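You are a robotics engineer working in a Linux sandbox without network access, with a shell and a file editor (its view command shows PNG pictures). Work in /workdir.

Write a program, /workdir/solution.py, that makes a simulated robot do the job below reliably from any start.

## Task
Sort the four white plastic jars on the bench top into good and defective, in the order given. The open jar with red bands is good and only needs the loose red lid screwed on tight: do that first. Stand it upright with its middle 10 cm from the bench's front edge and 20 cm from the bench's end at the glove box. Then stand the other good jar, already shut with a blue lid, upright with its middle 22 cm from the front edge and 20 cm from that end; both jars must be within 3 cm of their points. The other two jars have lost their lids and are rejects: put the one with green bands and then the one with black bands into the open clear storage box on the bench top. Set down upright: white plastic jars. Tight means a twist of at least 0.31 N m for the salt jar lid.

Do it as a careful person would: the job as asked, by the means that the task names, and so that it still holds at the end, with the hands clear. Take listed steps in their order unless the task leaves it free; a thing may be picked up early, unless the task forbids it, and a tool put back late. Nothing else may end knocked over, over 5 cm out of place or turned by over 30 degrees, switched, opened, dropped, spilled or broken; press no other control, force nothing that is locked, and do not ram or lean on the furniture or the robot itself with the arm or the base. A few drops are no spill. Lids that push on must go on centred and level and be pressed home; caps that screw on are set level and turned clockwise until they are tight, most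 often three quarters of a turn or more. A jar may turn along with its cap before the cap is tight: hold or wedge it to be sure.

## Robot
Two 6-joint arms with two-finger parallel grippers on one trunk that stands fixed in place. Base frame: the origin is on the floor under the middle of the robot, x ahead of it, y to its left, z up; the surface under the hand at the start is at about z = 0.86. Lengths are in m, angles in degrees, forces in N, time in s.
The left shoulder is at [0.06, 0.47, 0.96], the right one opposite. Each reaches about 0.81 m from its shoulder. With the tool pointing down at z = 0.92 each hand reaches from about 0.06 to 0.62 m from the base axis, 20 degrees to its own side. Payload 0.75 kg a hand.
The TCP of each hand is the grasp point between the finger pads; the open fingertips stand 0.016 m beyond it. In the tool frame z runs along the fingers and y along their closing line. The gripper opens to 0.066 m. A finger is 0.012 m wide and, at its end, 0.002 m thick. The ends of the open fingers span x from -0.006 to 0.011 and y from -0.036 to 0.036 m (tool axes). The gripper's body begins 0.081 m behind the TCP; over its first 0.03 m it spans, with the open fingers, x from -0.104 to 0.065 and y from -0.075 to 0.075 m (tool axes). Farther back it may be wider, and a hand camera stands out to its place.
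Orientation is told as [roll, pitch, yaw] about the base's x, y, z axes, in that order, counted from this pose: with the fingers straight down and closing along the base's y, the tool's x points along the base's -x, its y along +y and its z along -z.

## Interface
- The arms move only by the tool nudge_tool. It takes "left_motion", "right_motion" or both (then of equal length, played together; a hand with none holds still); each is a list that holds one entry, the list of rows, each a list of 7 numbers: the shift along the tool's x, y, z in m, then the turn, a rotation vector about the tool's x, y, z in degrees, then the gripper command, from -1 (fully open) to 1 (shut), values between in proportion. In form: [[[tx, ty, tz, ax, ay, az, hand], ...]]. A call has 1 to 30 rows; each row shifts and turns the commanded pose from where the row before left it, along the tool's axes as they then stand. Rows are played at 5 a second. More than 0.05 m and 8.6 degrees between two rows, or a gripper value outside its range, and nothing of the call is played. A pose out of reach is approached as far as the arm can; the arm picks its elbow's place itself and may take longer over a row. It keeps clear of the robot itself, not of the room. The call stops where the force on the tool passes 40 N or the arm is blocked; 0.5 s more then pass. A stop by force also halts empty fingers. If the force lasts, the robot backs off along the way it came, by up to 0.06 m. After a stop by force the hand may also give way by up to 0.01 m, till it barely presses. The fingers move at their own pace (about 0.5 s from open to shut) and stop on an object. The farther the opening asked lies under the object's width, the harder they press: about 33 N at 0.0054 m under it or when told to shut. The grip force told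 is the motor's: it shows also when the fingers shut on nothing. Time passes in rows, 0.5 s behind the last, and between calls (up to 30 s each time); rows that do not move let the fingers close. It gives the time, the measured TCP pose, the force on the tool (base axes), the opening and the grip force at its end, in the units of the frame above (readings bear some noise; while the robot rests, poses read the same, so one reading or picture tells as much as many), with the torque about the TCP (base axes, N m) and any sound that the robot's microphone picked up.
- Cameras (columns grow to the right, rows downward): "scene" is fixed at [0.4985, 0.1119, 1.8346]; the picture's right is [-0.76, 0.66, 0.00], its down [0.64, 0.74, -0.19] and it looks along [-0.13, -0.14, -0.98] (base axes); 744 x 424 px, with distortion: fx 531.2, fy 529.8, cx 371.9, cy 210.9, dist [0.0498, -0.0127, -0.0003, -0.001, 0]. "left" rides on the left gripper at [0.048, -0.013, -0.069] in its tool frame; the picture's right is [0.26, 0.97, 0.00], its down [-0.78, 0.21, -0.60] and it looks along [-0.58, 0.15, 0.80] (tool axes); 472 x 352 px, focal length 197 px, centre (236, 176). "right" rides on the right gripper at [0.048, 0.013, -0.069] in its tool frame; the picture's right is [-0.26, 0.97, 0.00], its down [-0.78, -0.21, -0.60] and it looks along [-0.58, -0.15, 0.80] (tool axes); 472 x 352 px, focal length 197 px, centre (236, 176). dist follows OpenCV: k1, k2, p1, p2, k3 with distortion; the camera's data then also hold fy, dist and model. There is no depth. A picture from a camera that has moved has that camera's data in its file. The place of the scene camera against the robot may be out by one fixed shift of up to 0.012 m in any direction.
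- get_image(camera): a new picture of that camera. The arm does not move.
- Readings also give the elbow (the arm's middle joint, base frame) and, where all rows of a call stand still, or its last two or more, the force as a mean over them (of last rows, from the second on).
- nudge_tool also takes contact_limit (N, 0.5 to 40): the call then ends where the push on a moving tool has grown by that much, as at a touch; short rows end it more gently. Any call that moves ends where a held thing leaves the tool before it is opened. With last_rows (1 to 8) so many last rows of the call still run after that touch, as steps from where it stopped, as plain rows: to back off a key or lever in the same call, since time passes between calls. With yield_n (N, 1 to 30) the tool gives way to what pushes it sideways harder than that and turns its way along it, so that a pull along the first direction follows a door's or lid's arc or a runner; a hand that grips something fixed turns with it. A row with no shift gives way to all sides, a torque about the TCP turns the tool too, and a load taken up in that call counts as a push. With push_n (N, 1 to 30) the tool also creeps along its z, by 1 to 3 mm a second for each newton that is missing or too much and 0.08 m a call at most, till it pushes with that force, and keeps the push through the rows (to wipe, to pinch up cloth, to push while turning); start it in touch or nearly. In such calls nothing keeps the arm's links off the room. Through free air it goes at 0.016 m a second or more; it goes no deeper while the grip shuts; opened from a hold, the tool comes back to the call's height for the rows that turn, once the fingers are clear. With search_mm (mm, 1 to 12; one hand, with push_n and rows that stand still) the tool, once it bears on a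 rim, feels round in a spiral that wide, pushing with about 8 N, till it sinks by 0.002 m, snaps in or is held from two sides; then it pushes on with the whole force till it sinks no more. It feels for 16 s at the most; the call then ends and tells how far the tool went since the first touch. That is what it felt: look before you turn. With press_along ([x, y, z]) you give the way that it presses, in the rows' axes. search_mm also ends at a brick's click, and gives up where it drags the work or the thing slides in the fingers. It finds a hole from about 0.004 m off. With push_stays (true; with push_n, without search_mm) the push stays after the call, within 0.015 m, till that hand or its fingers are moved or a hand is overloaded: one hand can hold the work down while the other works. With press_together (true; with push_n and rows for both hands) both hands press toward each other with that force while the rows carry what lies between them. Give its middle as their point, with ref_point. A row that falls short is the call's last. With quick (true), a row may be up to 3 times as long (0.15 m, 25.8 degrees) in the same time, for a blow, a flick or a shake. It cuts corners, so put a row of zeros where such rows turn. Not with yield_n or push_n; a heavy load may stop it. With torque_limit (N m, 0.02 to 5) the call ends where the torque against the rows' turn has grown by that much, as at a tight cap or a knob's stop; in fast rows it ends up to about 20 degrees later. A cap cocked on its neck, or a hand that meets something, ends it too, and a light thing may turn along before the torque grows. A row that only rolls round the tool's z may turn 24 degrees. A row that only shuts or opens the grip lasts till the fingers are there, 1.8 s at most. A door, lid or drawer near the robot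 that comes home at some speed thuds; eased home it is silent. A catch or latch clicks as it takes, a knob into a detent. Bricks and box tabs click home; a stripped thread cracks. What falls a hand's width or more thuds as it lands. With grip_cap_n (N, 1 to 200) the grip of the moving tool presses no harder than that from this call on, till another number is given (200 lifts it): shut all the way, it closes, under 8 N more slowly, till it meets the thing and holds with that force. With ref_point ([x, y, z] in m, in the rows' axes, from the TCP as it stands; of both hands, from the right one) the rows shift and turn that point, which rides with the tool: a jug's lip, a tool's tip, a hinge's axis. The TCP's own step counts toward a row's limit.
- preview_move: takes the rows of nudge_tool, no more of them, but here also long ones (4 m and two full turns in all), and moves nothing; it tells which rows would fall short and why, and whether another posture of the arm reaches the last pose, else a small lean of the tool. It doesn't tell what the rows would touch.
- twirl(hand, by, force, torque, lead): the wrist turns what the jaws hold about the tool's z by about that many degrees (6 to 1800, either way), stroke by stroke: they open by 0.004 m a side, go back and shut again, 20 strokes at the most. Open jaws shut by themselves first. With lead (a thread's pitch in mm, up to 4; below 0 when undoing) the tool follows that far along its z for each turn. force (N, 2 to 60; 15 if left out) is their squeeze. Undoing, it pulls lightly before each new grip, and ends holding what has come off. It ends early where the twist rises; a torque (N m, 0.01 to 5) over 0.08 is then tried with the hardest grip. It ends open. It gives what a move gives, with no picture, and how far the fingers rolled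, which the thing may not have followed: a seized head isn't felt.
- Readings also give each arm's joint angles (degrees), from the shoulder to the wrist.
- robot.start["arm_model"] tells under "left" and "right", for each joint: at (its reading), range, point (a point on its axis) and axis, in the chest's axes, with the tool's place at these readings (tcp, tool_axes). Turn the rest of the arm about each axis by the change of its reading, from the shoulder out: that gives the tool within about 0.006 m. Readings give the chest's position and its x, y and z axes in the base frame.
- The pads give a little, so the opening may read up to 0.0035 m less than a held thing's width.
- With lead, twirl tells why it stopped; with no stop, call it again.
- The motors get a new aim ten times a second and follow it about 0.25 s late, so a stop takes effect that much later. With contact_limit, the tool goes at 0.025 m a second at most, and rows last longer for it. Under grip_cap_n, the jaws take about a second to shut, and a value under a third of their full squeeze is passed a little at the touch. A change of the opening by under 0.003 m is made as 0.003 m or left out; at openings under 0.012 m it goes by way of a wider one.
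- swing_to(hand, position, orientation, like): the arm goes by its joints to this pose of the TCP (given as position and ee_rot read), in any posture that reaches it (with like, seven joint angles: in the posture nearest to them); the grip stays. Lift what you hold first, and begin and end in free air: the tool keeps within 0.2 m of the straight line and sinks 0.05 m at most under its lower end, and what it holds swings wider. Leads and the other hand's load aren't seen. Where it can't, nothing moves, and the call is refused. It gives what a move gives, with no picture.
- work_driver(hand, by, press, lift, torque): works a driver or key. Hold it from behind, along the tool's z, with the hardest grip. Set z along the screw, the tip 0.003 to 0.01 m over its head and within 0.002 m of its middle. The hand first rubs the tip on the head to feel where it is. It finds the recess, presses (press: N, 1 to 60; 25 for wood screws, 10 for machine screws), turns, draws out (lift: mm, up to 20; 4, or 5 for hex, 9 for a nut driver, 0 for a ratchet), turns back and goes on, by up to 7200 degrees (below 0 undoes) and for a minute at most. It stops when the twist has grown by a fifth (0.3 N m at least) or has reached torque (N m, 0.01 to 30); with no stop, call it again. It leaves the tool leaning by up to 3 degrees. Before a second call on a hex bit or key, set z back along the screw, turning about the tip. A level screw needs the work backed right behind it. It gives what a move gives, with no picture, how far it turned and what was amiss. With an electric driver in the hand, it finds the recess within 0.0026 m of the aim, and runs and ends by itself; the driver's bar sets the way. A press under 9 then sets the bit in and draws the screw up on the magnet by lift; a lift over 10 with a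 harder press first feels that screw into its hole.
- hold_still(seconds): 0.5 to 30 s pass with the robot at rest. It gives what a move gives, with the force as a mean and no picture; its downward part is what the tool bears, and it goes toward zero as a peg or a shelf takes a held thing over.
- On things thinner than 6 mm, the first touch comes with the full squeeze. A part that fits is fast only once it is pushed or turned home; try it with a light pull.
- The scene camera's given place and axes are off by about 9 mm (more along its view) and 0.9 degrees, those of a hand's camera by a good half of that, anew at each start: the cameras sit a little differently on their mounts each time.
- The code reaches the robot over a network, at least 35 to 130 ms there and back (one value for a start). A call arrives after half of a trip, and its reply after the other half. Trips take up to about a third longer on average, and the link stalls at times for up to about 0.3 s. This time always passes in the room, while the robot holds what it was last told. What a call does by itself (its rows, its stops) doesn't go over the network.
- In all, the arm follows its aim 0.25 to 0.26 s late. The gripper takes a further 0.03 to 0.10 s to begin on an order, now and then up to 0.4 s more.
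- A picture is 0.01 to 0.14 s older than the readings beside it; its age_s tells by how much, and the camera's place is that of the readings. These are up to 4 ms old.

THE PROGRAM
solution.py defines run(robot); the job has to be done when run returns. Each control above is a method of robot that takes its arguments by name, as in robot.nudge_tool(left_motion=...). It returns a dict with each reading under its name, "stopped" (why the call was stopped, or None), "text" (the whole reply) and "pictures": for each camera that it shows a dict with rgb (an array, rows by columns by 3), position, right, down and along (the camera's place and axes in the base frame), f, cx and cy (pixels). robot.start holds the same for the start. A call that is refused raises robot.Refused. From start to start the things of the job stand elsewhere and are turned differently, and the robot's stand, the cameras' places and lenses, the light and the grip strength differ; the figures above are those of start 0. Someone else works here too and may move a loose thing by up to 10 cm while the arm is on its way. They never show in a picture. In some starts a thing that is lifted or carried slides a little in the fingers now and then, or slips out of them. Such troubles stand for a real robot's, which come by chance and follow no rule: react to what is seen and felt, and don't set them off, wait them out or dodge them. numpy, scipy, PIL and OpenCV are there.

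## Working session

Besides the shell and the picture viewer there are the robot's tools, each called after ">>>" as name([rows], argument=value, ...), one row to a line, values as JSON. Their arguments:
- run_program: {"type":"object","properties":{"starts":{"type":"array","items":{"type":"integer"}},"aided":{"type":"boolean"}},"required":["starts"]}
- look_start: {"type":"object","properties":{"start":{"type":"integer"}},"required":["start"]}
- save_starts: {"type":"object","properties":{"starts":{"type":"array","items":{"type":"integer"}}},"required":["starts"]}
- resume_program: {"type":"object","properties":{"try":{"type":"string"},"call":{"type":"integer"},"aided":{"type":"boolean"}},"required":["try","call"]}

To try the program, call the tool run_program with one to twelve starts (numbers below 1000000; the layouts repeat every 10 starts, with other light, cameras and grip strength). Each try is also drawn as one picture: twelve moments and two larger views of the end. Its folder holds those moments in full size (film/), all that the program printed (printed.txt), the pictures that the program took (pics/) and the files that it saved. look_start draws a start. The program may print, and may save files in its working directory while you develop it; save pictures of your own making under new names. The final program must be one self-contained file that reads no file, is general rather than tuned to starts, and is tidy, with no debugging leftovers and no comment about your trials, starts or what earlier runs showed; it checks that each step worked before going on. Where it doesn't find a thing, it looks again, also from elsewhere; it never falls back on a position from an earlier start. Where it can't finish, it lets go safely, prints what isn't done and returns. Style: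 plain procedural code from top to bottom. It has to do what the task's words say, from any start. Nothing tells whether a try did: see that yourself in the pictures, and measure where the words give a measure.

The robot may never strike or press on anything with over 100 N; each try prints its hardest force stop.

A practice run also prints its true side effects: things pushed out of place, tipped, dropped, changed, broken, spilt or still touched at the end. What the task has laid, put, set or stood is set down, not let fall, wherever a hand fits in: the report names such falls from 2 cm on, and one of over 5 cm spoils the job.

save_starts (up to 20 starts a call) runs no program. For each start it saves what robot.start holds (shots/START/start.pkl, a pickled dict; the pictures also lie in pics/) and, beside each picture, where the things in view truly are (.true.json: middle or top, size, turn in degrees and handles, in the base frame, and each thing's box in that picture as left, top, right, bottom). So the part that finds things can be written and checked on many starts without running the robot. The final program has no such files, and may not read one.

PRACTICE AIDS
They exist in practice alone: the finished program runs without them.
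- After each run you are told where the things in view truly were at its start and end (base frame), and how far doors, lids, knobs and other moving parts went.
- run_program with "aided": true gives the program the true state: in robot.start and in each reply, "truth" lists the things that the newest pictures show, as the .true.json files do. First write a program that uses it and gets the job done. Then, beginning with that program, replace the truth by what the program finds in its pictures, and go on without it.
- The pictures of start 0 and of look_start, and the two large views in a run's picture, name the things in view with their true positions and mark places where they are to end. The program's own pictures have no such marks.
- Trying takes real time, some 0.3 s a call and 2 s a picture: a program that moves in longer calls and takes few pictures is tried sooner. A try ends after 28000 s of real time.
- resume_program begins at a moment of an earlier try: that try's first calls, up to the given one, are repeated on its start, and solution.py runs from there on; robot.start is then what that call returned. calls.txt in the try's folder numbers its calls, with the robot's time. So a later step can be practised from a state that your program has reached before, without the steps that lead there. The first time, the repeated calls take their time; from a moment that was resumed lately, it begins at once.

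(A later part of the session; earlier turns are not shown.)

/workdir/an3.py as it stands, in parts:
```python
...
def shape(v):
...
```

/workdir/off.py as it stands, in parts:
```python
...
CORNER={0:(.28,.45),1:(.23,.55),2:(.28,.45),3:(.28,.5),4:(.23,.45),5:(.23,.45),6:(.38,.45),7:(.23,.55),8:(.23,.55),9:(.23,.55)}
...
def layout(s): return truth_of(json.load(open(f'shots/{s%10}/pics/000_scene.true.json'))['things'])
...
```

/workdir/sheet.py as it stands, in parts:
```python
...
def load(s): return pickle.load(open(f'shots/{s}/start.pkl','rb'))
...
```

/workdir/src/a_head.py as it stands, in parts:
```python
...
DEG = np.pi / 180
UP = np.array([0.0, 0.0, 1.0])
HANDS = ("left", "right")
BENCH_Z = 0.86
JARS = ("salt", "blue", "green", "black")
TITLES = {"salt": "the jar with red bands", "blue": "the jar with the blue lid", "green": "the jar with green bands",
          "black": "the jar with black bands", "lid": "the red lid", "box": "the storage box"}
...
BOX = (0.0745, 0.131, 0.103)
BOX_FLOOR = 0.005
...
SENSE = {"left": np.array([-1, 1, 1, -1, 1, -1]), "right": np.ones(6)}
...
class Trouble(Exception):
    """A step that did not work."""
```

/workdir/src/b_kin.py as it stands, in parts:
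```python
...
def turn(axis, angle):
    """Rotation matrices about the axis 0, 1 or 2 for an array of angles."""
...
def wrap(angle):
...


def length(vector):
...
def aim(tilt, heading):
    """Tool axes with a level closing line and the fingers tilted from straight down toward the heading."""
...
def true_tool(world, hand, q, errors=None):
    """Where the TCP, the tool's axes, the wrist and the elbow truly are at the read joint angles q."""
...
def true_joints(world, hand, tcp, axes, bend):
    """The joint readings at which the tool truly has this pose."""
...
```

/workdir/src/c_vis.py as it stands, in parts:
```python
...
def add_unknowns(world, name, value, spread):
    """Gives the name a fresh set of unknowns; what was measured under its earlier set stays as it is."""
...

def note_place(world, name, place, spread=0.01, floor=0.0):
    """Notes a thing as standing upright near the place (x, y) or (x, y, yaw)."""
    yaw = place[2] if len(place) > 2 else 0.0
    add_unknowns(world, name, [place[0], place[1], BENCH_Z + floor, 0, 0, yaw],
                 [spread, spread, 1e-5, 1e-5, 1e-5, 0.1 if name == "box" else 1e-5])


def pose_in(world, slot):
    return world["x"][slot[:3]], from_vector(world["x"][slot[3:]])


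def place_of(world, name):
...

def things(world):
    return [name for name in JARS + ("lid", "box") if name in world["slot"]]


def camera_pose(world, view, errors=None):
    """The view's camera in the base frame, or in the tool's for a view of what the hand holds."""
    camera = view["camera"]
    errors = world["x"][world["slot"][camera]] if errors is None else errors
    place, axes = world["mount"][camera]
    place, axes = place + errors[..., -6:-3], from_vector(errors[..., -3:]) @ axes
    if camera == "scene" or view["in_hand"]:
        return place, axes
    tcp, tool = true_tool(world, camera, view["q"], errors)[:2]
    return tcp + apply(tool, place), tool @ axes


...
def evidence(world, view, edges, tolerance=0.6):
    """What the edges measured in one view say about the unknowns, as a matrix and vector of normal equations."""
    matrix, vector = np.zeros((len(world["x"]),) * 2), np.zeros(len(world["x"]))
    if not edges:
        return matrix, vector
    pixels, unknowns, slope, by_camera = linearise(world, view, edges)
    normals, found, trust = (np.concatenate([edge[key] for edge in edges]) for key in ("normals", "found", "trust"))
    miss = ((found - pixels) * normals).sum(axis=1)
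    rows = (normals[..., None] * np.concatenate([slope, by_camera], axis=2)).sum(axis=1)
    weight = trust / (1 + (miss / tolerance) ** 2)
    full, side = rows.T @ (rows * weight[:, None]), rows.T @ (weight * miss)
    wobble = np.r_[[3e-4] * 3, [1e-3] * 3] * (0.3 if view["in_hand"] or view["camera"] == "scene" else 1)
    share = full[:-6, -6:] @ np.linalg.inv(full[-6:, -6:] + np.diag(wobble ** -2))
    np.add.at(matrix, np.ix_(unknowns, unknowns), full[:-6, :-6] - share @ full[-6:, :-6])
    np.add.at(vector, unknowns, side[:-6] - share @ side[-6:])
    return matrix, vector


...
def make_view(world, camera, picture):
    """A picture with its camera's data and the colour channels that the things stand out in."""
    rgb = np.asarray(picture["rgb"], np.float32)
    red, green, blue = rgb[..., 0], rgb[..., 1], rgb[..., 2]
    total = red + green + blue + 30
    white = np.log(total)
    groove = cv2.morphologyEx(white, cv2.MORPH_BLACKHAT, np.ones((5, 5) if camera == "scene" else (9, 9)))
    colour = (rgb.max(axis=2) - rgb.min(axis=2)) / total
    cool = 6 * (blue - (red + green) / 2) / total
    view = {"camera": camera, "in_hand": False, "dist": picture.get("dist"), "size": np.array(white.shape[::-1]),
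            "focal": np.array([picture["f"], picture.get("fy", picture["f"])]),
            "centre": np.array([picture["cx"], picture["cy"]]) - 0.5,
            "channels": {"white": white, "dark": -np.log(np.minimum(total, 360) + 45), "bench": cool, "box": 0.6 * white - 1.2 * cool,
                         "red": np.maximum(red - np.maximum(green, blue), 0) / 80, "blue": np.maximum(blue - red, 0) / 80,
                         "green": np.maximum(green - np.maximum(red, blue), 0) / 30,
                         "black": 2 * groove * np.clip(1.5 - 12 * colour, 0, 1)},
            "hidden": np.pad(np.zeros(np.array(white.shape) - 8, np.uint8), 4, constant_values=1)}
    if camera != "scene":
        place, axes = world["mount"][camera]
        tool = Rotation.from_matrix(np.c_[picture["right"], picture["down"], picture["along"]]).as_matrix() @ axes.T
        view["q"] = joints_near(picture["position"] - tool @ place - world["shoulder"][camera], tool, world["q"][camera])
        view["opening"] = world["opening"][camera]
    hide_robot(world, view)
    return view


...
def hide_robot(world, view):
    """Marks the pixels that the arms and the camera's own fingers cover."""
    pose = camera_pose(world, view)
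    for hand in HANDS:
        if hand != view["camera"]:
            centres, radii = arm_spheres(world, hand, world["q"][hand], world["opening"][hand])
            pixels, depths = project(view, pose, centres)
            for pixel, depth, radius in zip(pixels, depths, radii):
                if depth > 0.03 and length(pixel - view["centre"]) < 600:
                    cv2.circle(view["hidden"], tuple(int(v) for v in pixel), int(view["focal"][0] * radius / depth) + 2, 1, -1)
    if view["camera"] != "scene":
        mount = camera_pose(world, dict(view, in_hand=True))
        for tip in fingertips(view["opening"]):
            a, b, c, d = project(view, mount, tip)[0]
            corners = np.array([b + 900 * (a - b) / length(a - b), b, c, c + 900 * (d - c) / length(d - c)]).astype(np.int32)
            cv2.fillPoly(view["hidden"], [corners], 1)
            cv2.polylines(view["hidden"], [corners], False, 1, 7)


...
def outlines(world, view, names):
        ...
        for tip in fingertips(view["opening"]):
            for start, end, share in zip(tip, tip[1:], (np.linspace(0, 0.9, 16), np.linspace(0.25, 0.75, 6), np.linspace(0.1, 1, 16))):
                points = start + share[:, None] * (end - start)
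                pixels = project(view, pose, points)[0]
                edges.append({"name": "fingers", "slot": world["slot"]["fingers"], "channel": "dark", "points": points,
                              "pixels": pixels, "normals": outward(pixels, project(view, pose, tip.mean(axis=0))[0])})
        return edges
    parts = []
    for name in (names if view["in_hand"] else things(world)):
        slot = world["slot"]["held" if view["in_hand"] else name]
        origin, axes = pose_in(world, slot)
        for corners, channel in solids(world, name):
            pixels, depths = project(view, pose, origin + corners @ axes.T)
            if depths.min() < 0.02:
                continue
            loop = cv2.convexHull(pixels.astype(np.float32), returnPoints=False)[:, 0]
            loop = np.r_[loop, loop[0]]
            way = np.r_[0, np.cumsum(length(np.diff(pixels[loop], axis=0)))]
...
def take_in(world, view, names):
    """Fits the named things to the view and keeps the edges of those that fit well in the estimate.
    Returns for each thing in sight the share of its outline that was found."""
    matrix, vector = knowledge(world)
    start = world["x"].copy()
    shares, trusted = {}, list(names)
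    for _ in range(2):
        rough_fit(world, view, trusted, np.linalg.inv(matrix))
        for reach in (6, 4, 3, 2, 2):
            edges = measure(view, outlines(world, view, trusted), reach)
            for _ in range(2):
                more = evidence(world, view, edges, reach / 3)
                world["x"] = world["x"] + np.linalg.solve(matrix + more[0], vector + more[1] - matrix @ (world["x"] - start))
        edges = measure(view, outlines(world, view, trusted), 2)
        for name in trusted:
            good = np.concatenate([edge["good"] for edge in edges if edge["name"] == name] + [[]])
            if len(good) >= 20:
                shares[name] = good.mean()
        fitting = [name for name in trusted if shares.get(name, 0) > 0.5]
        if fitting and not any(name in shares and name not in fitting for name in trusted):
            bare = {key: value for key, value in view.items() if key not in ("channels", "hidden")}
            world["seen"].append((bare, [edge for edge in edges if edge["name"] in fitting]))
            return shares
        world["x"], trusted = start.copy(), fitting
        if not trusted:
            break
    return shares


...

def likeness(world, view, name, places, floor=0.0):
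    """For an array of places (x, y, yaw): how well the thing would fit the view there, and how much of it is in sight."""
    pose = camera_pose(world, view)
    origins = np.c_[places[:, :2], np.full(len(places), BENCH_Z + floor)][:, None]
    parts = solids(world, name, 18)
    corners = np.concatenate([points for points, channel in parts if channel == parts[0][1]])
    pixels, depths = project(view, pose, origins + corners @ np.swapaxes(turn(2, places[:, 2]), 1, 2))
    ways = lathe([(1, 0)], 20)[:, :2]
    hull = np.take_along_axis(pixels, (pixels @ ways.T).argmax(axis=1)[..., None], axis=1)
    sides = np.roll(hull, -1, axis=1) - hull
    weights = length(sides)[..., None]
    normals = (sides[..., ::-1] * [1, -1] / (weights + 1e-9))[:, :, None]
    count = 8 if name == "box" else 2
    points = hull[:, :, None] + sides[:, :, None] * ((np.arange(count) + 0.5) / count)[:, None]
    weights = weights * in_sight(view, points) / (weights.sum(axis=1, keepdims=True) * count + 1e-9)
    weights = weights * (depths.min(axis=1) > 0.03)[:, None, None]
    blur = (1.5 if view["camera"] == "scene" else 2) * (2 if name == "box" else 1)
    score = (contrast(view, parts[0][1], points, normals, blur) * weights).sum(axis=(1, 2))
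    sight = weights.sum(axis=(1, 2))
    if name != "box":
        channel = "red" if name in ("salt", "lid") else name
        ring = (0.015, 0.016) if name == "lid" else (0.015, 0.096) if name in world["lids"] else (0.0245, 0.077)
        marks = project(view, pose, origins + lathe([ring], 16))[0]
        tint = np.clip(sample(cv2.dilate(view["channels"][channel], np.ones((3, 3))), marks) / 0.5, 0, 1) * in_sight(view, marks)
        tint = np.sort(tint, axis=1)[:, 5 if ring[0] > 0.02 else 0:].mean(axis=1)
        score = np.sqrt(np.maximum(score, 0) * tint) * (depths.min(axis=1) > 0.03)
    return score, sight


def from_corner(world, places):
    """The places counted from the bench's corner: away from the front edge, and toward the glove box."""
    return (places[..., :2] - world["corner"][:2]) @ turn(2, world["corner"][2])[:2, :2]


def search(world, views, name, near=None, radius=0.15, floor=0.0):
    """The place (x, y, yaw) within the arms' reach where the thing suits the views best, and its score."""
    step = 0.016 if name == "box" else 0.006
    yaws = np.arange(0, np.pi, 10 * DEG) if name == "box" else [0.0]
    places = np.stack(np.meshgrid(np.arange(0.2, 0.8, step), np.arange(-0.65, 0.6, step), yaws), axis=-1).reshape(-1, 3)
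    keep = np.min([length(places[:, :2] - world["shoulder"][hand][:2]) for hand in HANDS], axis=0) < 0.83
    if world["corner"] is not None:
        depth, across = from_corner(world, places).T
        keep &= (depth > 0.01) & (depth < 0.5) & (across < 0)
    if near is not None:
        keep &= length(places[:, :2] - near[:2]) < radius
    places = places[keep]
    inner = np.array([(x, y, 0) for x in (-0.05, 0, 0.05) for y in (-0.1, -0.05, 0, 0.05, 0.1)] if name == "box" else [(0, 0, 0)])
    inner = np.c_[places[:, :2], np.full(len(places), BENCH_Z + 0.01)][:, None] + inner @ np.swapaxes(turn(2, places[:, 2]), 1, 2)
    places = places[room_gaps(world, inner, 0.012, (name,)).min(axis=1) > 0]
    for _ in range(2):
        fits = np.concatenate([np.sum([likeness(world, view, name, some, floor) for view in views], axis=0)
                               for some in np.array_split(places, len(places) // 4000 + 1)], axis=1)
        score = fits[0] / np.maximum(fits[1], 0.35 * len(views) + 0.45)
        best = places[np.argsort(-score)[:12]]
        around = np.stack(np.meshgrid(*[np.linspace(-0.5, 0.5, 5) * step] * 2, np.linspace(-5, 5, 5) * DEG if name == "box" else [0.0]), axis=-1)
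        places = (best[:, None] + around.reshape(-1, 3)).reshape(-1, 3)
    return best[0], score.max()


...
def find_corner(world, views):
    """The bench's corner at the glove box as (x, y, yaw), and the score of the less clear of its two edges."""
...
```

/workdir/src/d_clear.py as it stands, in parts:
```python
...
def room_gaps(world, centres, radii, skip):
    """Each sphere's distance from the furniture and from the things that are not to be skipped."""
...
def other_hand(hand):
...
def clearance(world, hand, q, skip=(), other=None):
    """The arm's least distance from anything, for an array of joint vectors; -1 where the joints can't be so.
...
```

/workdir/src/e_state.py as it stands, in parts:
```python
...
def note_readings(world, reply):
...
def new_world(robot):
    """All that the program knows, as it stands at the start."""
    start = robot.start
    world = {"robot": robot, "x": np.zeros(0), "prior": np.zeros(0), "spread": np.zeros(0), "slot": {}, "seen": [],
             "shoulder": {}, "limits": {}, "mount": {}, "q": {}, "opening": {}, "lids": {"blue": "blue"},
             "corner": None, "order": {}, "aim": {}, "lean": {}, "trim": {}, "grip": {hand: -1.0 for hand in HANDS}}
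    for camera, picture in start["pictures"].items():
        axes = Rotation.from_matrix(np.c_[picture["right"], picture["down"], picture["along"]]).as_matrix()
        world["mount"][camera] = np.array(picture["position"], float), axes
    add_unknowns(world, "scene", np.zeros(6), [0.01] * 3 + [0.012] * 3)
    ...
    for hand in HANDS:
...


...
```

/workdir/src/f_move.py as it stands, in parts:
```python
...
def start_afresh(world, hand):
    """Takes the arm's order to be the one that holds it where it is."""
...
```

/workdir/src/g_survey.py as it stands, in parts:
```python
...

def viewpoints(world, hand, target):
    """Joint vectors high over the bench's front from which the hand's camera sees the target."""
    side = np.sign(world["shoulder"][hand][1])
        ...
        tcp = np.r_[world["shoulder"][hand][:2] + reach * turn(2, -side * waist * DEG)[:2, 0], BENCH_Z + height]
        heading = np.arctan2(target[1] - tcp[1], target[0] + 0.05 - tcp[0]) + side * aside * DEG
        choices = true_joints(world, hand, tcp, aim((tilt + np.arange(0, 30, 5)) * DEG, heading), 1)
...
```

View /workdir/tmp/a.png

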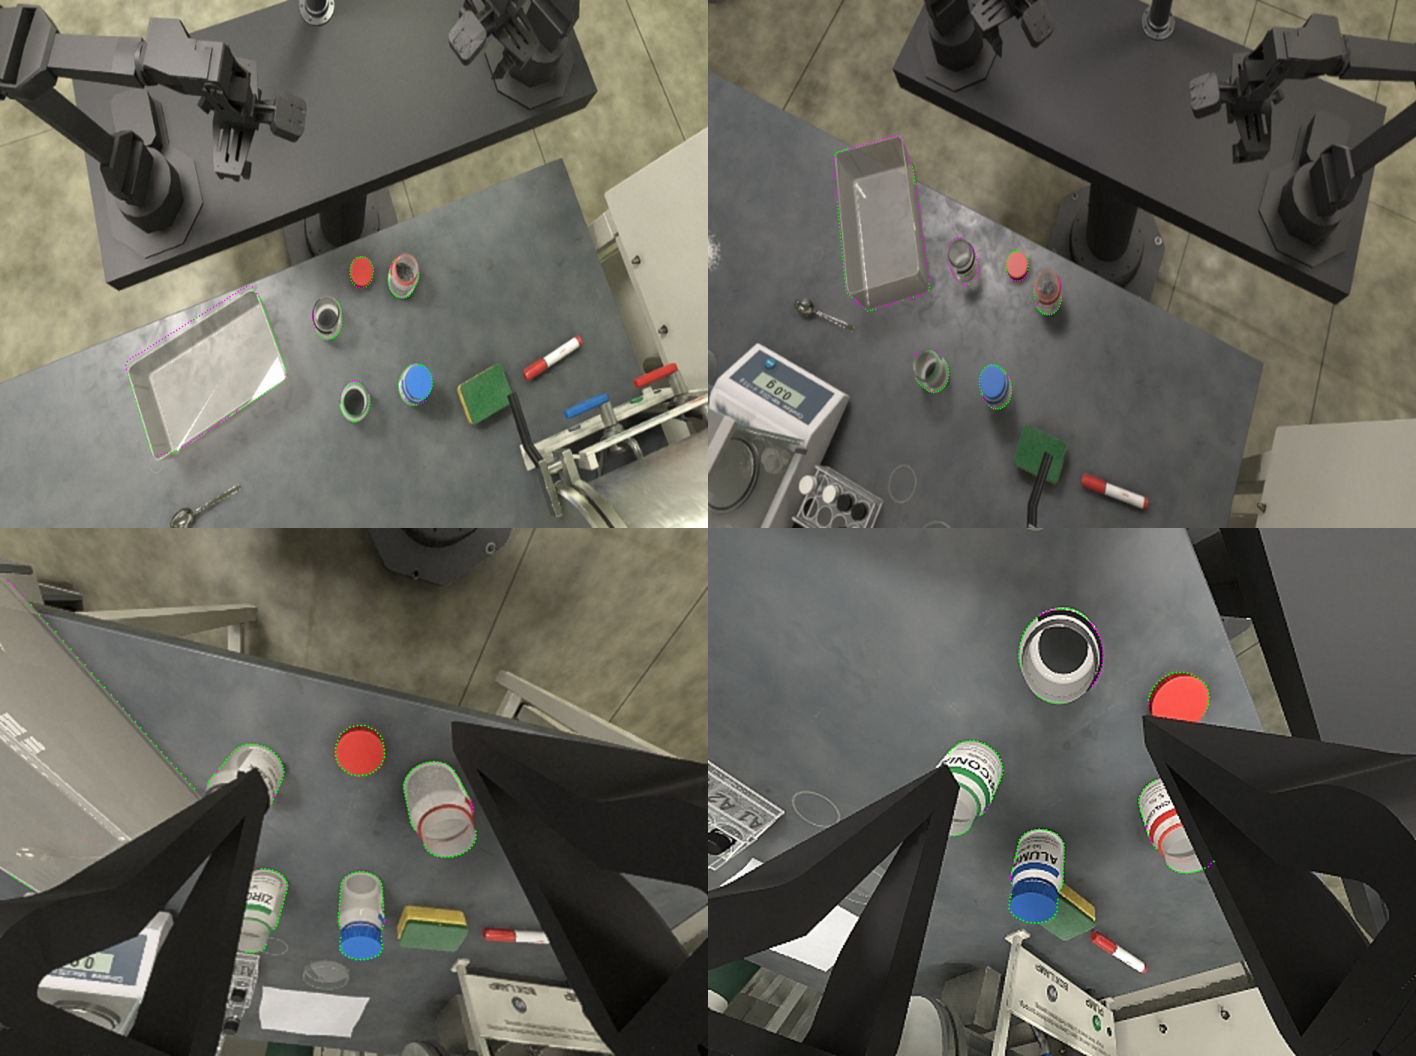

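```bash
cd /workdir && cat > t5.py <<'E'
exec(open('off.py').read())
# true vs false scores: scene only (global, before the corner is known), and scene+one hand view near the place
L=sorted(glob.glob('runs/00[78]_start*/log.pkl'))
R={}
for f in L:
    s=int(f.split('start')[1].split('/')[0]); st,log=pickle.load(open(f,'rb')); w=pickle.load(open(f'tmp/w{s}.pkl','rb'))[0]
    vs=[]
    for c,r,p in log[:-1]: note_readings(w,r); vs.append(make_view(w,c,p))
    for n in things(w):
        P=np.r_[place_of(w,n)[:2],w['x'][w['slot'][n][5]]]
        g=np.stack(np.meshgrid(np.arange(-.12,.121,.004),np.arange(-.12,.121,.004),[P[2]]),-1).reshape(-1,3); d=length(g[:,:2]); g[:,:2]+=P[:2]
        if n=='box': g,d=g[::3],d[::3]
        for v in vs:
            sc,si=likeness(w,v,n,g); sc=sc/np.maximum(si,.8)
            if si[d.argmin()]>.6: R.setdefault((n,v['camera']=='scene'),[]).append((sc[d<.008].max(),sc[d>.03].max()))
for k,v in sorted(R.items()):
    v=np.array(v); print(k,len(v),'true',np.percentile(v[:,0],[0,10,50])*100,'false',np.percentile(v[:,1],[50,90,100])*100)
E
python3 t5.py
```

```text
('black', False) 58 true [ 66.3  75.5  87.6] false [ 62.6  74.0  91.0]
('black', True) 11 true [  0.0  48.5  88.7] false [ 42.7  49.3  54.7]
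('blue', False) 72 true [ 57.3  75.3  82.3] false [ 78.4  85.5  92.7]
('blue', True) 11 true [ 73.6  90.9  96.8] false [ 38.2  51.8  52.0]
('box', False) 22 true [ 43.4  50.8  80.1] false [ 57.9  69.8  91.4]
('box', True) 11 true [ 40.4  45.2  69.4] false [ 52.3  57.1  58.0]
('green', False) 64 true [ 46.5  88.3  98.5] false [ 69.5  76.9  90.3]
('green', True) 11 true [ 73.5  93.2  98.2] false [ 37.6  43.8  53.9]
('lid', False) 67 true [  66.2  100.0  100.0] false [ 47.4  72.0  93.7]
('lid', True) 11 true [ 100.0  100.0  100.0] false [ 53.8  58.2  68.0]
('salt', False) 70 true [ 59.9  85.4  97.3] false [ 42.7  61.2  86.1]
('salt', True) 11 true [ 46.0  86.5  95.2] false [ 44.3  52.8  56.4]
```

```bash
cd /workdir && python3 - <<'E'
s=open('src/c_vis.py').read()
# places carry their own floor; views of what the hand holds are told in a frame that rides with the tool
a=s.index('def note_place'); b=s.index('def pose_in')
s=s[:a]+'''def in_box(world, places, margin=0.0):
    if "box" not in world["slot"]:
        return np.zeros(np.shape(places)[:-1], bool)
    origin, axes = pose_in(world, world["slot"]["box"])
    return (np.abs((places[..., :2] - origin[:2]) @ axes[:2, :2]) < np.array(BOX[:2]) + margin).all(axis=-1)


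def standing_at(world, place):
    """The foot of a thing that stands at the place (x, y), on the bench or in the box."""
    return np.r_[place[:2], BENCH_Z + BOX_FLOOR * in_box(world, place)]


def note_place(world, name, place, spread=0.01):
    """Notes a thing as standing upright near the place (x, y), the box with its yaw as a third number."""
    if name == "box":
        add_unknowns(world, name, [place[0], place[1], BENCH_Z, 0, 0, place[2]], [spread, spread, 1e-5, 1e-5, 1e-5, 6 * spread])
    else:
        add_unknowns(world, name, np.r_[standing_at(world, place), 0, 0, 0], [spread, spread] + [1e-5] * 4)


'''+s[b:]
s=s.replace('''def things(world):''','''def spot_of(world, name):
    """The thing's x, y and yaw."""
    return world["x"][world["slot"][name][[0, 1, 5]]]


def things(world):''')
s=s.replace('''    """The view's camera in the base frame, or in the tool's for a view of what the hand holds."""''','''    """The view's camera in the base frame. A view with a frame is told from the TCP, with that frame as the tool's axes."""''')
s=s.replace('''    if camera == "scene" or view["in_hand"]:
        return place, axes
    tcp, tool = true_tool(world, camera, view["q"], errors)[:2]
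''','''    if camera == "scene":
        return place, axes
    tcp, tool = (0, view["frame"]) if "frame" in view else true_tool(world, camera, view["q"], errors)[:2]
''')
s=s.replace('(0.3 if view["in_hand"] or','(0.3 if "frame" in view or')
s=s.replace('"in_hand": False, ','')
s=s.replace('dict(view, in_hand=True)','dict(view, frame=np.eye(3))')
s=s.replace('(names if view["in_hand"] else things(world))','(names if "frame" in view else things(world))')
s=s.replace('"held" if view["in_hand"] else name','"held" if "frame" in view else name')
s=s.replace('places, floor=0.0):','places):').replace('BENCH_Z + floor)][:, None]','BENCH_Z)][:, None]').replace('near=None, radius=0.15, floor=0.0','near=None').replace('likeness(world, view, name, some, floor)','likeness(world, view, name, some)').replace('near[:2]) < radius','near[:2]) < 0.13')
s=s.replace('''        fits = np.concatenate([np.sum([likeness(world, view, name, some) for view in views], axis=0)
                               for some in np.array_split(places, len(places) // 4000 + 1)], axis=1)
        score = fits[0] / np.maximum(fits[1], 0.35 * len(views) + 0.45)
''','''        score = np.concatenate([suitability(world, views, name, some) for some in np.array_split(places, len(places) // 4000 + 1)])
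''')
s=s.replace('''def from_corner(''','''def suitability(world, views, name, places):
    score, sight = np.sum([likeness(world, view, name, places) for view in views], axis=0)
    return score / np.maximum(sight, 0.35 * len(views) + 0.45)


def from_corner(''')
s=s.replace('''    for _ in range(2):
        score = np.conc''','''    for step in (step, step / 3, step / 9):
        score = np.conc''')
s=s.replace("np.linspace(-5, 5, 5) * DEG if name","np.linspace(-5, 5, 5) * step if name")
s=s.replace('''def search(world''','''def to_base(world, offsets):
    return world["corner"][:2] + np.asarray(offsets) @ turn(2, world["corner"][2])[:2, :2].T


def search(world''')
open('src/c_vis.py','w').write(s)

s=open('src/g_survey.py').read()
s=s.replace('''[:1]

''','''[:1]
    if hand == "left":
        for place, heading in (((0.24, 0.28, 0.3), 40), ((0.30, 0.36, 0.27), 15))[:1 + again]:
            yield true_joints(world, hand, np.array(place) + BENCH_Z * UP, aim(0, heading * DEG), 1)


def discover(world, views, name, least, near=None):
    """Searches the views for the thing, and notes its place if it stands out with at least that score."""
    place, score = search(world, views, name, near)
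    if score > least:
        note_place(world, name, place, 0.005 if len(views) > 2 else 0.015)
    return score > least


def survey(world, names, again=False):
    """Looks over the bench with all three cameras for the named things and the bench's corner."""
    for hand in HANDS:
        park(world, hand)
    for name in names:
        world["slot"].pop(name, None)
    bright = [name for name in ("lid", "blue", "salt", "green") if name in names]
    views = [look(world, "scene")]
    for name in bright:
        discover(world, views, name, 0.72)
    take_in(world, views[0], things(world))
    middle = np.mean([place_of(world, name) for name in things(world)] or [(0.45, 0, 0)], axis=0)
    sightings = []
    for hand in HANDS:
        for q in viewpoints(world, hand, middle, again):
            travel(world, hand, q)
            views.append(look(world, hand))
            if hand not in world["fingers seen"] and take_in(world, dict(views[-1], frame=np.eye(3)), ["fingers"])["fingers"] > 0.5:
                world["fingers seen"].append(hand)
                hide_robot(world, views[-1])
            for name in bright if len(things(world)) < 2 else ():
                if name not in things(world):
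                    discover(world, views[-1:], name, 0.8)
            sightings.append(take_in(world, views[-1], things(world)))
        park(world, hand)
    if world["corner"] is None:
        corner, score = find_corner(world, views)
        world["corner"] = corner if score > 0.3 else None
    for name in names:
        if sum(shares.get(name, 0) > 0.6 for shares in sightings) < 2:
            world["slot"].pop(name, None)
            if discover(world, views, name, 0.4):
                if sum(take_in(world, view, [name]).get(name, 0) > 0.6 for view in views[::-1]) < 2:
                    del world["slot"][name]
    missing = [name for name in names if name not in things(world)]
    if (missing or world["corner"] is None) and not again:
        survey(world, missing, True)


def inspect(world, camera, wanted=None):
    """Takes a picture, brings the estimate up to date and follows things that have been moved.
    The wanted thing is measured afresh; returns whether it was seen."""
    views = [look(world, camera)]
    if wanted:
        note_place(world, wanted, spot_of(world, wanted), 0.003)
    shares = take_in(world, views[0], things(world))
    for name in things(world):
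        if shares.get(name, name != wanted) <= 0.5:
            if camera != "scene" and len(views) == 1:
                views.append(look(world, "scene"))
            old = spot_of(world, name)
            if discover(world, views, name, max(0.6, suitability(world, views, name, old[None])[0] + 0.2), old):
                shares[name] = [take_in(world, view, [name]) for view in views][0].get(name, 0)
    return shares.get(wanted, 0) > 0.5

''')
s=s.replace('def viewpoints(world, hand, target):','def viewpoints(world, hand, target, again):').replace('''sees the target."""''','''sees the target,
    and the left one the bench's end. When looking again they face other ways."""''').replace("side * aside * DEG","side * (-20 - aside if again else aside) * DEG")
open('src/g_survey.py','w').write(s)
s=open('src/e_state.py').read()
s=s.replace('"corner": None,','"corner": None, "fingers seen": [],')
open('src/e_state.py','w').write(s)
E
cat > t6.py <<'E'
exec(open('off.py').read())
L=sorted(glob.glob('runs/00[78]_start*/log.pkl'),key=lambda f:int(f.split('start')[1].split('/')[0]))
if len(sys.argv)>1: L=[f for f in L if f.split('start')[1].split('/')[0] in sys.argv[1:]]
def park(*a): pass
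def travel(*a): pass
for f in L:
    s=int(f.split('start')[1].split('/')[0]); st,log=pickle.load(open(f,'rb')); w=new_world(types.SimpleNamespace(start=st)); T=layout(s); t0=time.time()
    todo=list(log)
    def viewpoints(w,h,*a): return [0 for c,r,p in log if c==h]
    def look(w,cam):
        c,r,p=todo.pop(0); assert c==cam; note_readings(w,r); return make_view(w,c,p)
    survey(w,JARS+('lid','box')); note_readings(w,log[-1][1])
    for h in HANDS: start_afresh(w,h)
    e=np.array([(place_of(w,n)[:2]-T[n][:2])*1e3 for n in things(w)]); m=e[:5].mean(0)
    print(s,'goal',(to_base(w,[.1,-.2])-CORNER[s%10]-np.array([.1,-.2]))*1e3-m,'err',m,(e-m).ravel(),'yaw %.1f'%(wrap(2*(spot_of(w,'box')[2]-T['box'][2]))/2/DEG),'%.1fs'%(time.time()-t0))
    w.pop('robot'); pickle.dump(w,open(f'tmp/w{s}.pkl','wb'))
E
python3 t6.py
```

```text
0 goal [ 4.6 -1.9] err [ 5.5 -7.0] [ 0.7  1.0  1.0 -0.6 -0.8 -1.3 -0.8  0.0 -0.2  0.9 -2.9 -0.0] yaw -0.9 8.9s
1 goal [-0.4 -4.4] err [ 0.4  2.4] [-0.3  0.3  0.2  0.4  0.3 -0.2  0.1 -0.2 -0.4 -0.2  0.0 -1.0] yaw 0.3 9.9s
2 goal [ 6.7 -2.6] err [-4.5 -9.1] [ 0.9  1.0  1.0 -1.0 -0.6 -1.2 -1.0  0.1 -0.3  1.1 -3.6 -0.5] yaw -0.7 8.5s
3 goal [ 3.4 -2.0] err [ 5.2  1.1] [ 0.3  0.5  0.6 -0.5 -0.2 -0.6 -0.3  0.2 -0.4  0.4 -2.5 -1.3] yaw -0.4 8.8s
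4 goal [-0.8 -3.0] err [-1.2 -3.0] [ 0.0  0.4  0.2 -0.2  0.3 -0.1 -0.2 -0.2 -0.4  0.1  2.9 -4.7] yaw 0.2 8.3s
6 goal [-0.1 -1.0] err [-3.9  1.0] [-0.3  0.6 -0.0  0.4  0.2 -0.5  0.4 -0.2 -0.2 -0.3  1.6 -3.2] yaw 0.9 9.9s
7 goal [ 0.9  1.7] err [-1.8 -2.6] [ 1.0  1.0  1.1 -1.5 -0.8 -1.3 -1.0  0.4 -0.3  1.4 -3.6 -0.1] yaw -0.9 8.4s
8 goal [ 1.0 -0.3] err [ 5.0  0.3] [-0.3  0.4  0.6  0.5  0.4 -0.1 -0.2 -0.6 -0.5 -0.2 -0.1 -1.4] yaw -0.3 8.5s
9 goal [-3.3 -3.0] err [ 0.3 -0.1] [-0.0  0.2 -0.0 -0.1 -0.1 -0.1  0.2 -0.1 -0.1 -0.0 -0.0 -0.3] yaw 0.2 8.9s
15 goal [ 2.6 -4.2] err [ 1.4  6.2] [-0.3 -0.1 -0.4  0.3  0.1  0.4  0.7 -0.2 -0.0 -0.4  1.5 -0.7] yaw 0.6 7.7s
16 goal [-1.5 -1.1] err [-0.5 -2.9] [ 0.1  1.0  0.6 -0.2 -0.1 -1.2 -0.2  0.0 -0.4  0.4  0.4 -2.1] yaw 0.6 7.2s
```

```bash
cd /workdir
cat src/g_survey.py | head -30; grep -n "def hide_robot" -A22 src/c_vis.py
```

```text
# ---------------------------------------------------------------- the survey

def viewpoints(world, hand, target, again):
    """Joint vectors high over the bench's front from which the hand's camera sees the target,
    and the left one the bench's end. When looking again they face other ways."""
    side = np.sign(world["shoulder"][hand][1])
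    for reach, waist, height, tilt, aside in ((0.38, 58, 0.29, 0, 15), (0.45, 48, 0.21, -5, -20),
                                              (0.50, 68, 0.22, 18, 20), (0.35, 40, 0.25, 12, -5)):
        tcp = np.r_[world["shoulder"][hand][:2] + reach * turn(2, -side * waist * DEG)[:2, 0], BENCH_Z + height]
        heading = np.arctan2(target[1] - tcp[1], target[0] + 0.05 - tcp[0]) + side * (-20 - aside if again else aside) * DEG
        choices = true_joints(world, hand, tcp, aim((tilt + np.arange(0, 30, 5)) * DEG, heading), 1)
        yield from choices[clearance(world, hand, choices) > 0.04][:1]
    if hand == "left":
        for place, heading in (((0.24, 0.28, 0.3), 40), ((0.30, 0.36, 0.27), 15))[:1 + again]:
            yield true_joints(world, hand, np.array(place) + BENCH_Z * UP, aim(0, heading * DEG), 1)


def discover(world, views, name, least, near=None):
    """Searches the views for the thing, and notes its place if it stands out with at least that score."""
    place, score = search(world, views, name, near)
    if score > least:
        note_place(world, name, place, 0.005 if len(views) > 2 else 0.015)
    return score > least


def survey(world, names, again=False):
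    """Looks over the bench with all three cameras for the named things and the bench's corner."""
    for hand in HANDS:
        park(world, hand)
    for name in names:
159:def hide_robot(world, view):
160-    """Marks the pixels that the arms and the camera's own fingers cover."""
161-    pose = camera_pose(world, view)
162-    for hand in HANDS:
163-        if hand != view["camera"]:
164-            centres, radii = arm_spheres(world, hand, world["q"][hand], world["opening"][hand])
165-            pixels, depths = project(view, pose, centres)
166-            for pixel, depth, radius in zip(pixels, depths, radii):
167-                if depth > 0.03 and length(pixel - view["centre"]) < 600:
168-                    cv2.circle(view["hidden"], tuple(int(v) for v in pixel), int(view["focal"][0] * radius / depth) + 2, 1, -1)
169-    if view["camera"] != "scene":
170-        mount = camera_pose(world, dict(view, frame=np.eye(3)))
171-        for tip in fingertips(view["opening"]):
172-            a, b, c, d = project(view, mount, tip)[0]
173-            corners = np.array([b + 900 * (a - b) / length(a - b), b, c, c + 900 * (d - c) / length(d - c)]).astype(np.int32)
174-            cv2.fillPoly(view["hidden"], [corners], 1)
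175-            cv2.polylines(view["hidden"], [corners], False, 1, 7)
176-
177-
178-def sample(image, pixels):
179-    return map_coordinates(image, [pixels[..., 1], pixels[..., 0]], order=1, mode="nearest")
180-
181-
```

```bash
cd /workdir && cat > src/h_plan.py <<'E'
# ---------------------------------------------------------------- planning grips and ways

GRIP_POINT = np.array([0.003, 0.0, 0.006])
HOVER = 0.07
TILTS, BENDS, HEADINGS = np.array([0, 15, 30, 45, 60, 72]) * DEG, np.array([1, -1]), np.arange(-180, 180, 10) * DEG


def grip_height(name):
    return 0.0135 if name == "lid" else 0.087


def grip_joints(world, hand, point, tilt, heading, bend, back=0.0):
    """The joint vectors that have the point between the fingers, or that far ahead of them."""
    axes = aim(tilt, heading)
    return true_joints(world, hand, point - axes @ (GRIP_POINT + back * UP), axes, bend)


def strain(world, hand, q, skip, other=None, least=0.008):
    """A cost for coming close to things, to a straight elbow or to a straight wrist; infinite where it is too close."""
    gap = clearance(world, hand, q, skip, home(other_hand(hand)) if other is None else other)
    wrist = np.abs(q[..., 4])
    cost = np.maximum(0.03 - gap, 0) * 60 + np.maximum(45 * DEG - q[..., 2], 0) * 2 + np.maximum(40 * DEG - wrist, 0) * 2
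    return np.where((gap > least) & (wrist > 15 * DEG), cost + 0.1 * np.abs(q[..., 3]), np.inf)


def grip_costs(world, hand, name, foot):
    """The cost of gripping the thing at this place, for each tilt, bend of the wrist and heading."""
    tilt, bend, heading = np.meshgrid(TILTS, BENDS, HEADINGS, indexing="ij")
    point = foot + grip_height(name) * UP
    q = np.array([grip_joints(world, hand, point + lift * UP, tilt, heading, bend, back)
                  for lift, back in ((0, 0), (0, HOVER / 2), (0, HOVER), (0.125 if in_box(world, foot) else 0.03, 0))])
    return strain(world, hand, q, (name,)).max(axis=0) + 0.4 * tilt


def route(world, name, start, end):
    """Points for the foot of a carried thing: low over the bare bench, higher where flat things may lie,
    and round jars where that is shorter than over them. Also the share of the way at each point."""
    span = length((end - start)[:2])
    shares = np.linspace(0, 1, int(span / 0.012) + 2)
    aside = np.cross(UP, end - start) / (span + 1e-6)
    routes = []
    for swerve in (0, 0.03, -0.03, 0.06, -0.06, 0.1, -0.1, 0.14, -0.14):
        points = start + shares[:, None] * (end - start) + np.sin(np.pi * shares)[:, None] * swerve * aside
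        points[:, 2] = BENCH_Z
        depth = from_corner(world, points)[:, 0]
        blocked = (room_gaps(world, points + 0.008 * UP, 0.03, (name,)) < 0.012) | in_box(world, points)
        lift = np.where(blocked, BOX[2] + 0.02, np.where(depth > 0.24, 0.045, 0.022))
        points[:, 2] += (lift - 2 * length(points[:, None] - points)).max(axis=1)
        steps = length(np.diff(points[:, :2], axis=0))
        routes.append((steps @ (1 + 20 * lift[1:] + 10 * (depth[1:] < 0.035)), points))
    points = min(routes, key=lambda entry: entry[0])[1]
    rise, fall = (np.linspace(a, b, int(length(b - a) / 0.012) + 2) for a, b in ((start, points[0]), (points[-1], end)))
    return np.r_[rise[:-1], points, fall[1:]], np.r_[np.zeros(len(rise) - 1), shares, np.ones(len(fall) - 1)]


def plan_carry(world, hand, name, start, pick_costs, targets):
    """The cheapest way to carry the thing from the start to one of the targets, or None."""
    plans = []
    swings = wrap(HEADINGS - HEADINGS[:, None])
    for target in targets if np.isfinite(pick_costs).any() else ():
        costs = pick_costs[..., None] + grip_costs(world, hand, name, target)[..., None, :] + 0.2 * np.abs(swings)
        feet, shares = route(world, name, start, target)
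        for index in np.argsort(costs, axis=None)[:min(200, np.isfinite(costs).sum())]:
            t, b, first, last = grip = np.unravel_index(index, costs.shape)
            if plans and costs[grip] > min(plan["cost"] for plan in plans):
                break
            headings = HEADINGS[first] + shares * swings[first, last]
            path = grip_joints(world, hand, feet + grip_height(name) * UP, TILTS[t], headings, BENDS[b])
            worst = strain(world, hand, path, (name,)).max()
            if np.isfinite(worst) and np.abs(np.diff(path, axis=0)).max() < 25 * DEG:
                plans.append({"cost": costs[grip] + worst, "hand": hand, "pick": (t, b, first), "put": (t, b, last),
                              "target": target, "feet": feet, "path": path})
                if len(plans) % 3 == 0:
                    break
    return min(plans, key=lambda plan: plan["cost"], default=None)


def plan_move(world, name, start, targets):
    plans = [plan_carry(world, hand, name, start, grip_costs(world, hand, name, start), targets) for hand in HANDS]
    return min(filter(None, plans), key=lambda plan: plan["cost"], default=None)


def free_spots(world, name, near, room=0.045):
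    """Places on the bare front of the bench with that much room around the thing, the nearest to near first."""
    offsets = np.stack(np.meshgrid(np.arange(0.06, 0.23, 0.02), np.arange(-0.8, -0.1, 0.02)), axis=-1).reshape(-1, 2)
    spots = np.c_[to_base(world, offsets), np.full(len(offsets), BENCH_Z)]
    spots = spots[(room_gaps(world, spots + 0.008 * UP, 0.03, (name,)) > room) & ~in_box(world, spots)]
    return spots[np.argsort(length(spots[:, :2] - near[:2]))]


def plan_next_move(world, name, targets):
    """A move to one of the targets, or else to a free spot from which a second move gets there."""
    start = place_of(world, name).copy()
    best = plan_move(world, name, start, targets)
    if best is not None and best["cost"] < 3.5:
        return best
    choices = [(best["cost"], best)] if best else []
    for spot in free_spots(world, name, (start + np.mean(targets, axis=0) + [0.6, 0, 0]) / 4)[:90:6]:
        first = plan_move(world, name, start, [spot])
        second = first and plan_move(world, name, spot, targets)
        if second:
            choices.append((max(first["cost"], second["cost"]) + 1, dict(first, halfway=True)))
            if len(choices) > 3:
                break
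    if not choices:
        raise Trouble(f"no way to move {TITLES[name]}")
    return min(choices, key=lambda choice: choice[0])[1]


def box_spots(world, name):
    """Places in the box, toward its ends so that both jars have room."""
    origin, axes = pose_in(world, world["slot"]["box"])
    spots = np.array([origin + axes @ (x, y, BOX_FLOOR) for y in (-0.075, -0.045, 0.045, 0.075, -0.015, 0.015) for x in (-0.015, 0, 0.015)])
    others = [place_of(world, other) for other in JARS if other != name and other in things(world) and in_box(world, place_of(world, other))]
    return [spot for spot in spots if all(length(spot - other) > 0.08 for other in others)] if others else list(spots[:12])


E
python3 - <<'E'
s=open('src/f_move.py').read()
a=s.index('def park(')
s=s[:a]+'''def home(hand):
    """The joint vector with the hand beside its shoulder, out of the other's way and out of the scene camera's view."""
    return np.array([65 * SENSE[hand][0], -18, 100, 0, 98, 0]) * DEG


def park(world, hand):
    if np.abs(world["q"][hand] - home(hand)).max() > 5 * DEG:
        travel(world, hand, home(hand))


'''
open('src/f_move.py','w').write(s)
E
cat > t7.py <<'E'
exec(open('off.py').read())
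def show(p,t0): print('      ',p['hand'],'tilt %d bend %d head %d->%d'%(round(TILTS[p['pick'][0]]/DEG),BENDS[p['pick'][1]],round(HEADINGS[p['pick'][2]]/DEG),round(HEADINGS[p['put'][2]]/DEG)),'cost %.2f'%p['cost'],p['target']*1e3,'lift %.0f'%((p['feet'][:,2].max()-BENCH_Z)*1e3),'gap %.0f'%(clearance(w,p['hand'],p['path'],(n,)).min()*1e3),'half' if 'halfway' in p else '','%.1fs'%(time.time()-t0))
for s in map(int,sys.argv[1:]):
    w=pickle.load(open(f'tmp/w{s}.pkl','rb')); w['slot'].pop('lid'); print(s)
    for n in JARS:
        for k in range(3):
            tg=[np.r_[to_base(w,[.1 if n=='salt' else .22,-.2]),BENCH_Z]] if n in('salt','blue') else box_spots(w,n)
            t0=time.time()
            try: p=plan_next_move(w,n,tg)
            except Trouble as e: print('   FAIL',e); break
            print('  ',n,end=''); show(p,t0); note_place(w,n,p['target'])
            if 'halfway' not in p: break
E
python3 t7.py 0 1 2 3 4 15 6 7 8 9
```

```text
0
   salt       left tilt 0 bend 1 head -130->-130 cost 0.02 [ 390.1  241.1  860.0] lift 22 gap 92  0.2s
   blue       left tilt 45 bend 1 head 0->30 cost 1.62 [ 510.1  240.1  860.0] lift 45 gap 25  0.1s
   green       right tilt 45 bend 1 head 50->60 cost 2.97 [ 475.4 -265.5  865.0] lift 123 gap 13  0.9s
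   black       right tilt 15 bend 1 head 20->20 cost 0.64 [ 452.7 -353.8  865.0] lift 123 gap 27  0.5s
1
   salt       left tilt 0 bend 1 head -120->-120 cost 0.02 [ 330.0  348.0  860.0] lift 22 gap 92  0.2s
   blue       left tilt 30 bend 1 head -30->-40 cost 0.56 [ 450.0  348.0  860.0] lift 45 gap 34  0.1s
   green       right tilt 15 bend 1 head 40->40 cost 1.19 [ 337.6 -247.4  865.0] lift 123 gap 32  1.0s
   black       right tilt 0 bend 1 head -110->-120 cost 0.22 [ 361.0 -335.6  865.0] lift 123 gap 28  0.5s
2
   salt       left tilt 15 bend 1 head -50->-50 cost 0.23 [ 382.2  238.2  860.0] lift 22 gap 92  0.1s
   blue       left tilt 45 bend 1 head -40->70 cost 1.75 [ 502.2  236.1  860.0] lift 45 gap 29  0.1s
   green       right tilt 15 bend 1 head 20->20 cost 0.23 [ 412.2 -362.9  865.0] lift 123 gap 31  0.8s
   black       right tilt 0 bend 1 head -120->-140 cost 0.09 [ 410.3 -454.1  865.0] lift 123 gap 30  0.5s
3
   salt       left tilt 0 bend 1 head 50->50 cost 0.00 [ 388.6  299.1  860.0] lift 22 gap 78  0.1s
   blue       left tilt 30 bend 1 head -40->-40 cost 0.49 [ 508.6  298.1  860.0] lift 45 gap 33  0.1s
   green       right tilt 30 bend 1 head 60->90 cost 0.96 [ 436.6 -270.6  865.0] lift 123 gap 27  0.9s
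   black       right tilt 0 bend 1 head -100->-100 cost 0.23 [ 356.1 -313.6  865.0] lift 123 gap 28  0.5s
4
   salt       left tilt 0 bend 1 head -130->-130 cost 0.01 [ 328.0  244.0  860.0] lift 22 gap 89  0.2s
   blue       left tilt 30 bend 1 head -30->-50 cost 0.58 [ 448.0  244.0  860.0] lift 45 gap 31  0.1s
   green       right tilt 15 bend 1 head 20->20 cost 0.23 [ 373.4 -398.2  865.0] lift 123 gap 32  0.9s
   black       right tilt 0 bend 1 head -160->-180 cost 0.28 [ 308.1 -334.4  865.0] lift 123 gap 28  0.5s
15
   salt       left tilt 0 bend 1 head 50->50 cost 0.01 [ 334.0  252.0  860.0] lift 22 gap 92  0.2s
   blue       left tilt 60 bend 1 head 10->70 cost 1.87 [ 454.0  252.0  860.0] lift 45 gap 27  0.1s
   green       right tilt 30 bend 1 head 40->-20 cost 1.58 [ 397.8 -267.2  865.0] lift 123 gap 25  0.9s
   black       right tilt 0 bend 1 head -60->-60 cost 0.45 [ 362.0 -349.8  865.0] lift 123 gap 26  0.5s
6
   salt       left tilt 30 bend 1 head -50->-50 cost 0.49 [ 476.0  250.0  860.0] lift 22 gap 93  0.1s
   blue       right tilt 60 bend 1 head 10->10 cost 1.43 [ 476.0   70.0  860.0] lift 45 gap 65 half 0.5s
   blue       left tilt 15 bend 1 head -40->-40 cost 0.23 [ 596.0  250.0  860.0] lift 22 gap 45  0.1s
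   green       right tilt 45 bend 1 head 0->-50 cost 2.95 [ 534.2 -388.6  865.0] lift 123 gap 14  0.8s
   black       right tilt 0 bend 1 head -90->-90 cost 0.36 [ 463.2 -443.9  865.0] lift 123 gap 27  0.4s
7
   salt       left tilt 0 bend 1 head 50->50 cost 0.01 [ 329.1  349.1  860.0] lift 22 gap 61  0.1s
   blue       left tilt 72 bend 1 head 0->80 cost 2.89 [ 449.0  348.1  860.0] lift 45 gap 20  0.1s
   green       left tilt 45 bend 1 head -20->0 cost 0.98 [ 286.6   69.5  860.0] lift 45 gap 29 half 4.8s
   green       right tilt 15 bend 1 head 60->60 cost 0.24 [ 469.6 -150.5  865.0] lift 123 gap 30  0.9s
   black       right tilt 30 bend 1 head 60->70 cost 1.50 [ 378.3 -148.2  865.0] lift 123 gap 22  0.5s
8
   salt       left tilt 0 bend 1 head 50->50 cost 0.00 [ 336.0  350.0  860.0] lift 22 gap 73  0.1s
   blue       left tilt 72 bend 1 head 30->80 cost 1.59 [ 456.0  350.0  860.0] lift 45 gap 36  0.1s
   green       left tilt 45 bend 1 head -40->-10 cost 2.29 [ 316.0   70.0  860.0] lift 45 gap 19 half 5.4s
   green       right tilt 15 bend 1 head 60->10 cost 0.74 [ 377.5 -196.0  865.0] lift 123 gap 31  1.0s
   black       right tilt 30 bend 1 head 10->0 cost 1.51 [ 357.4 -285.0  865.0] lift 123 gap 22  0.5s
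9
   salt       left tilt 0 bend 1 head -120->-120 cost 0.01 [ 327.0  346.9  860.0] lift 22 gap 86  0.2s
   blue       left tilt 30 bend 1 head 10->20 cost 0.62 [ 447.0  347.9  860.0] lift 45 gap 43  0.1s
   green       right tilt 30 bend 1 head 40->110 cost 0.99 [ 320.3 -192.7  865.0] lift 123 gap 28  0.9s
   black       right tilt 0 bend 1 head -50->-50 cost 0.36 [ 411.6 -191.5  865.0] lift 123 gap 29  0.5s
```

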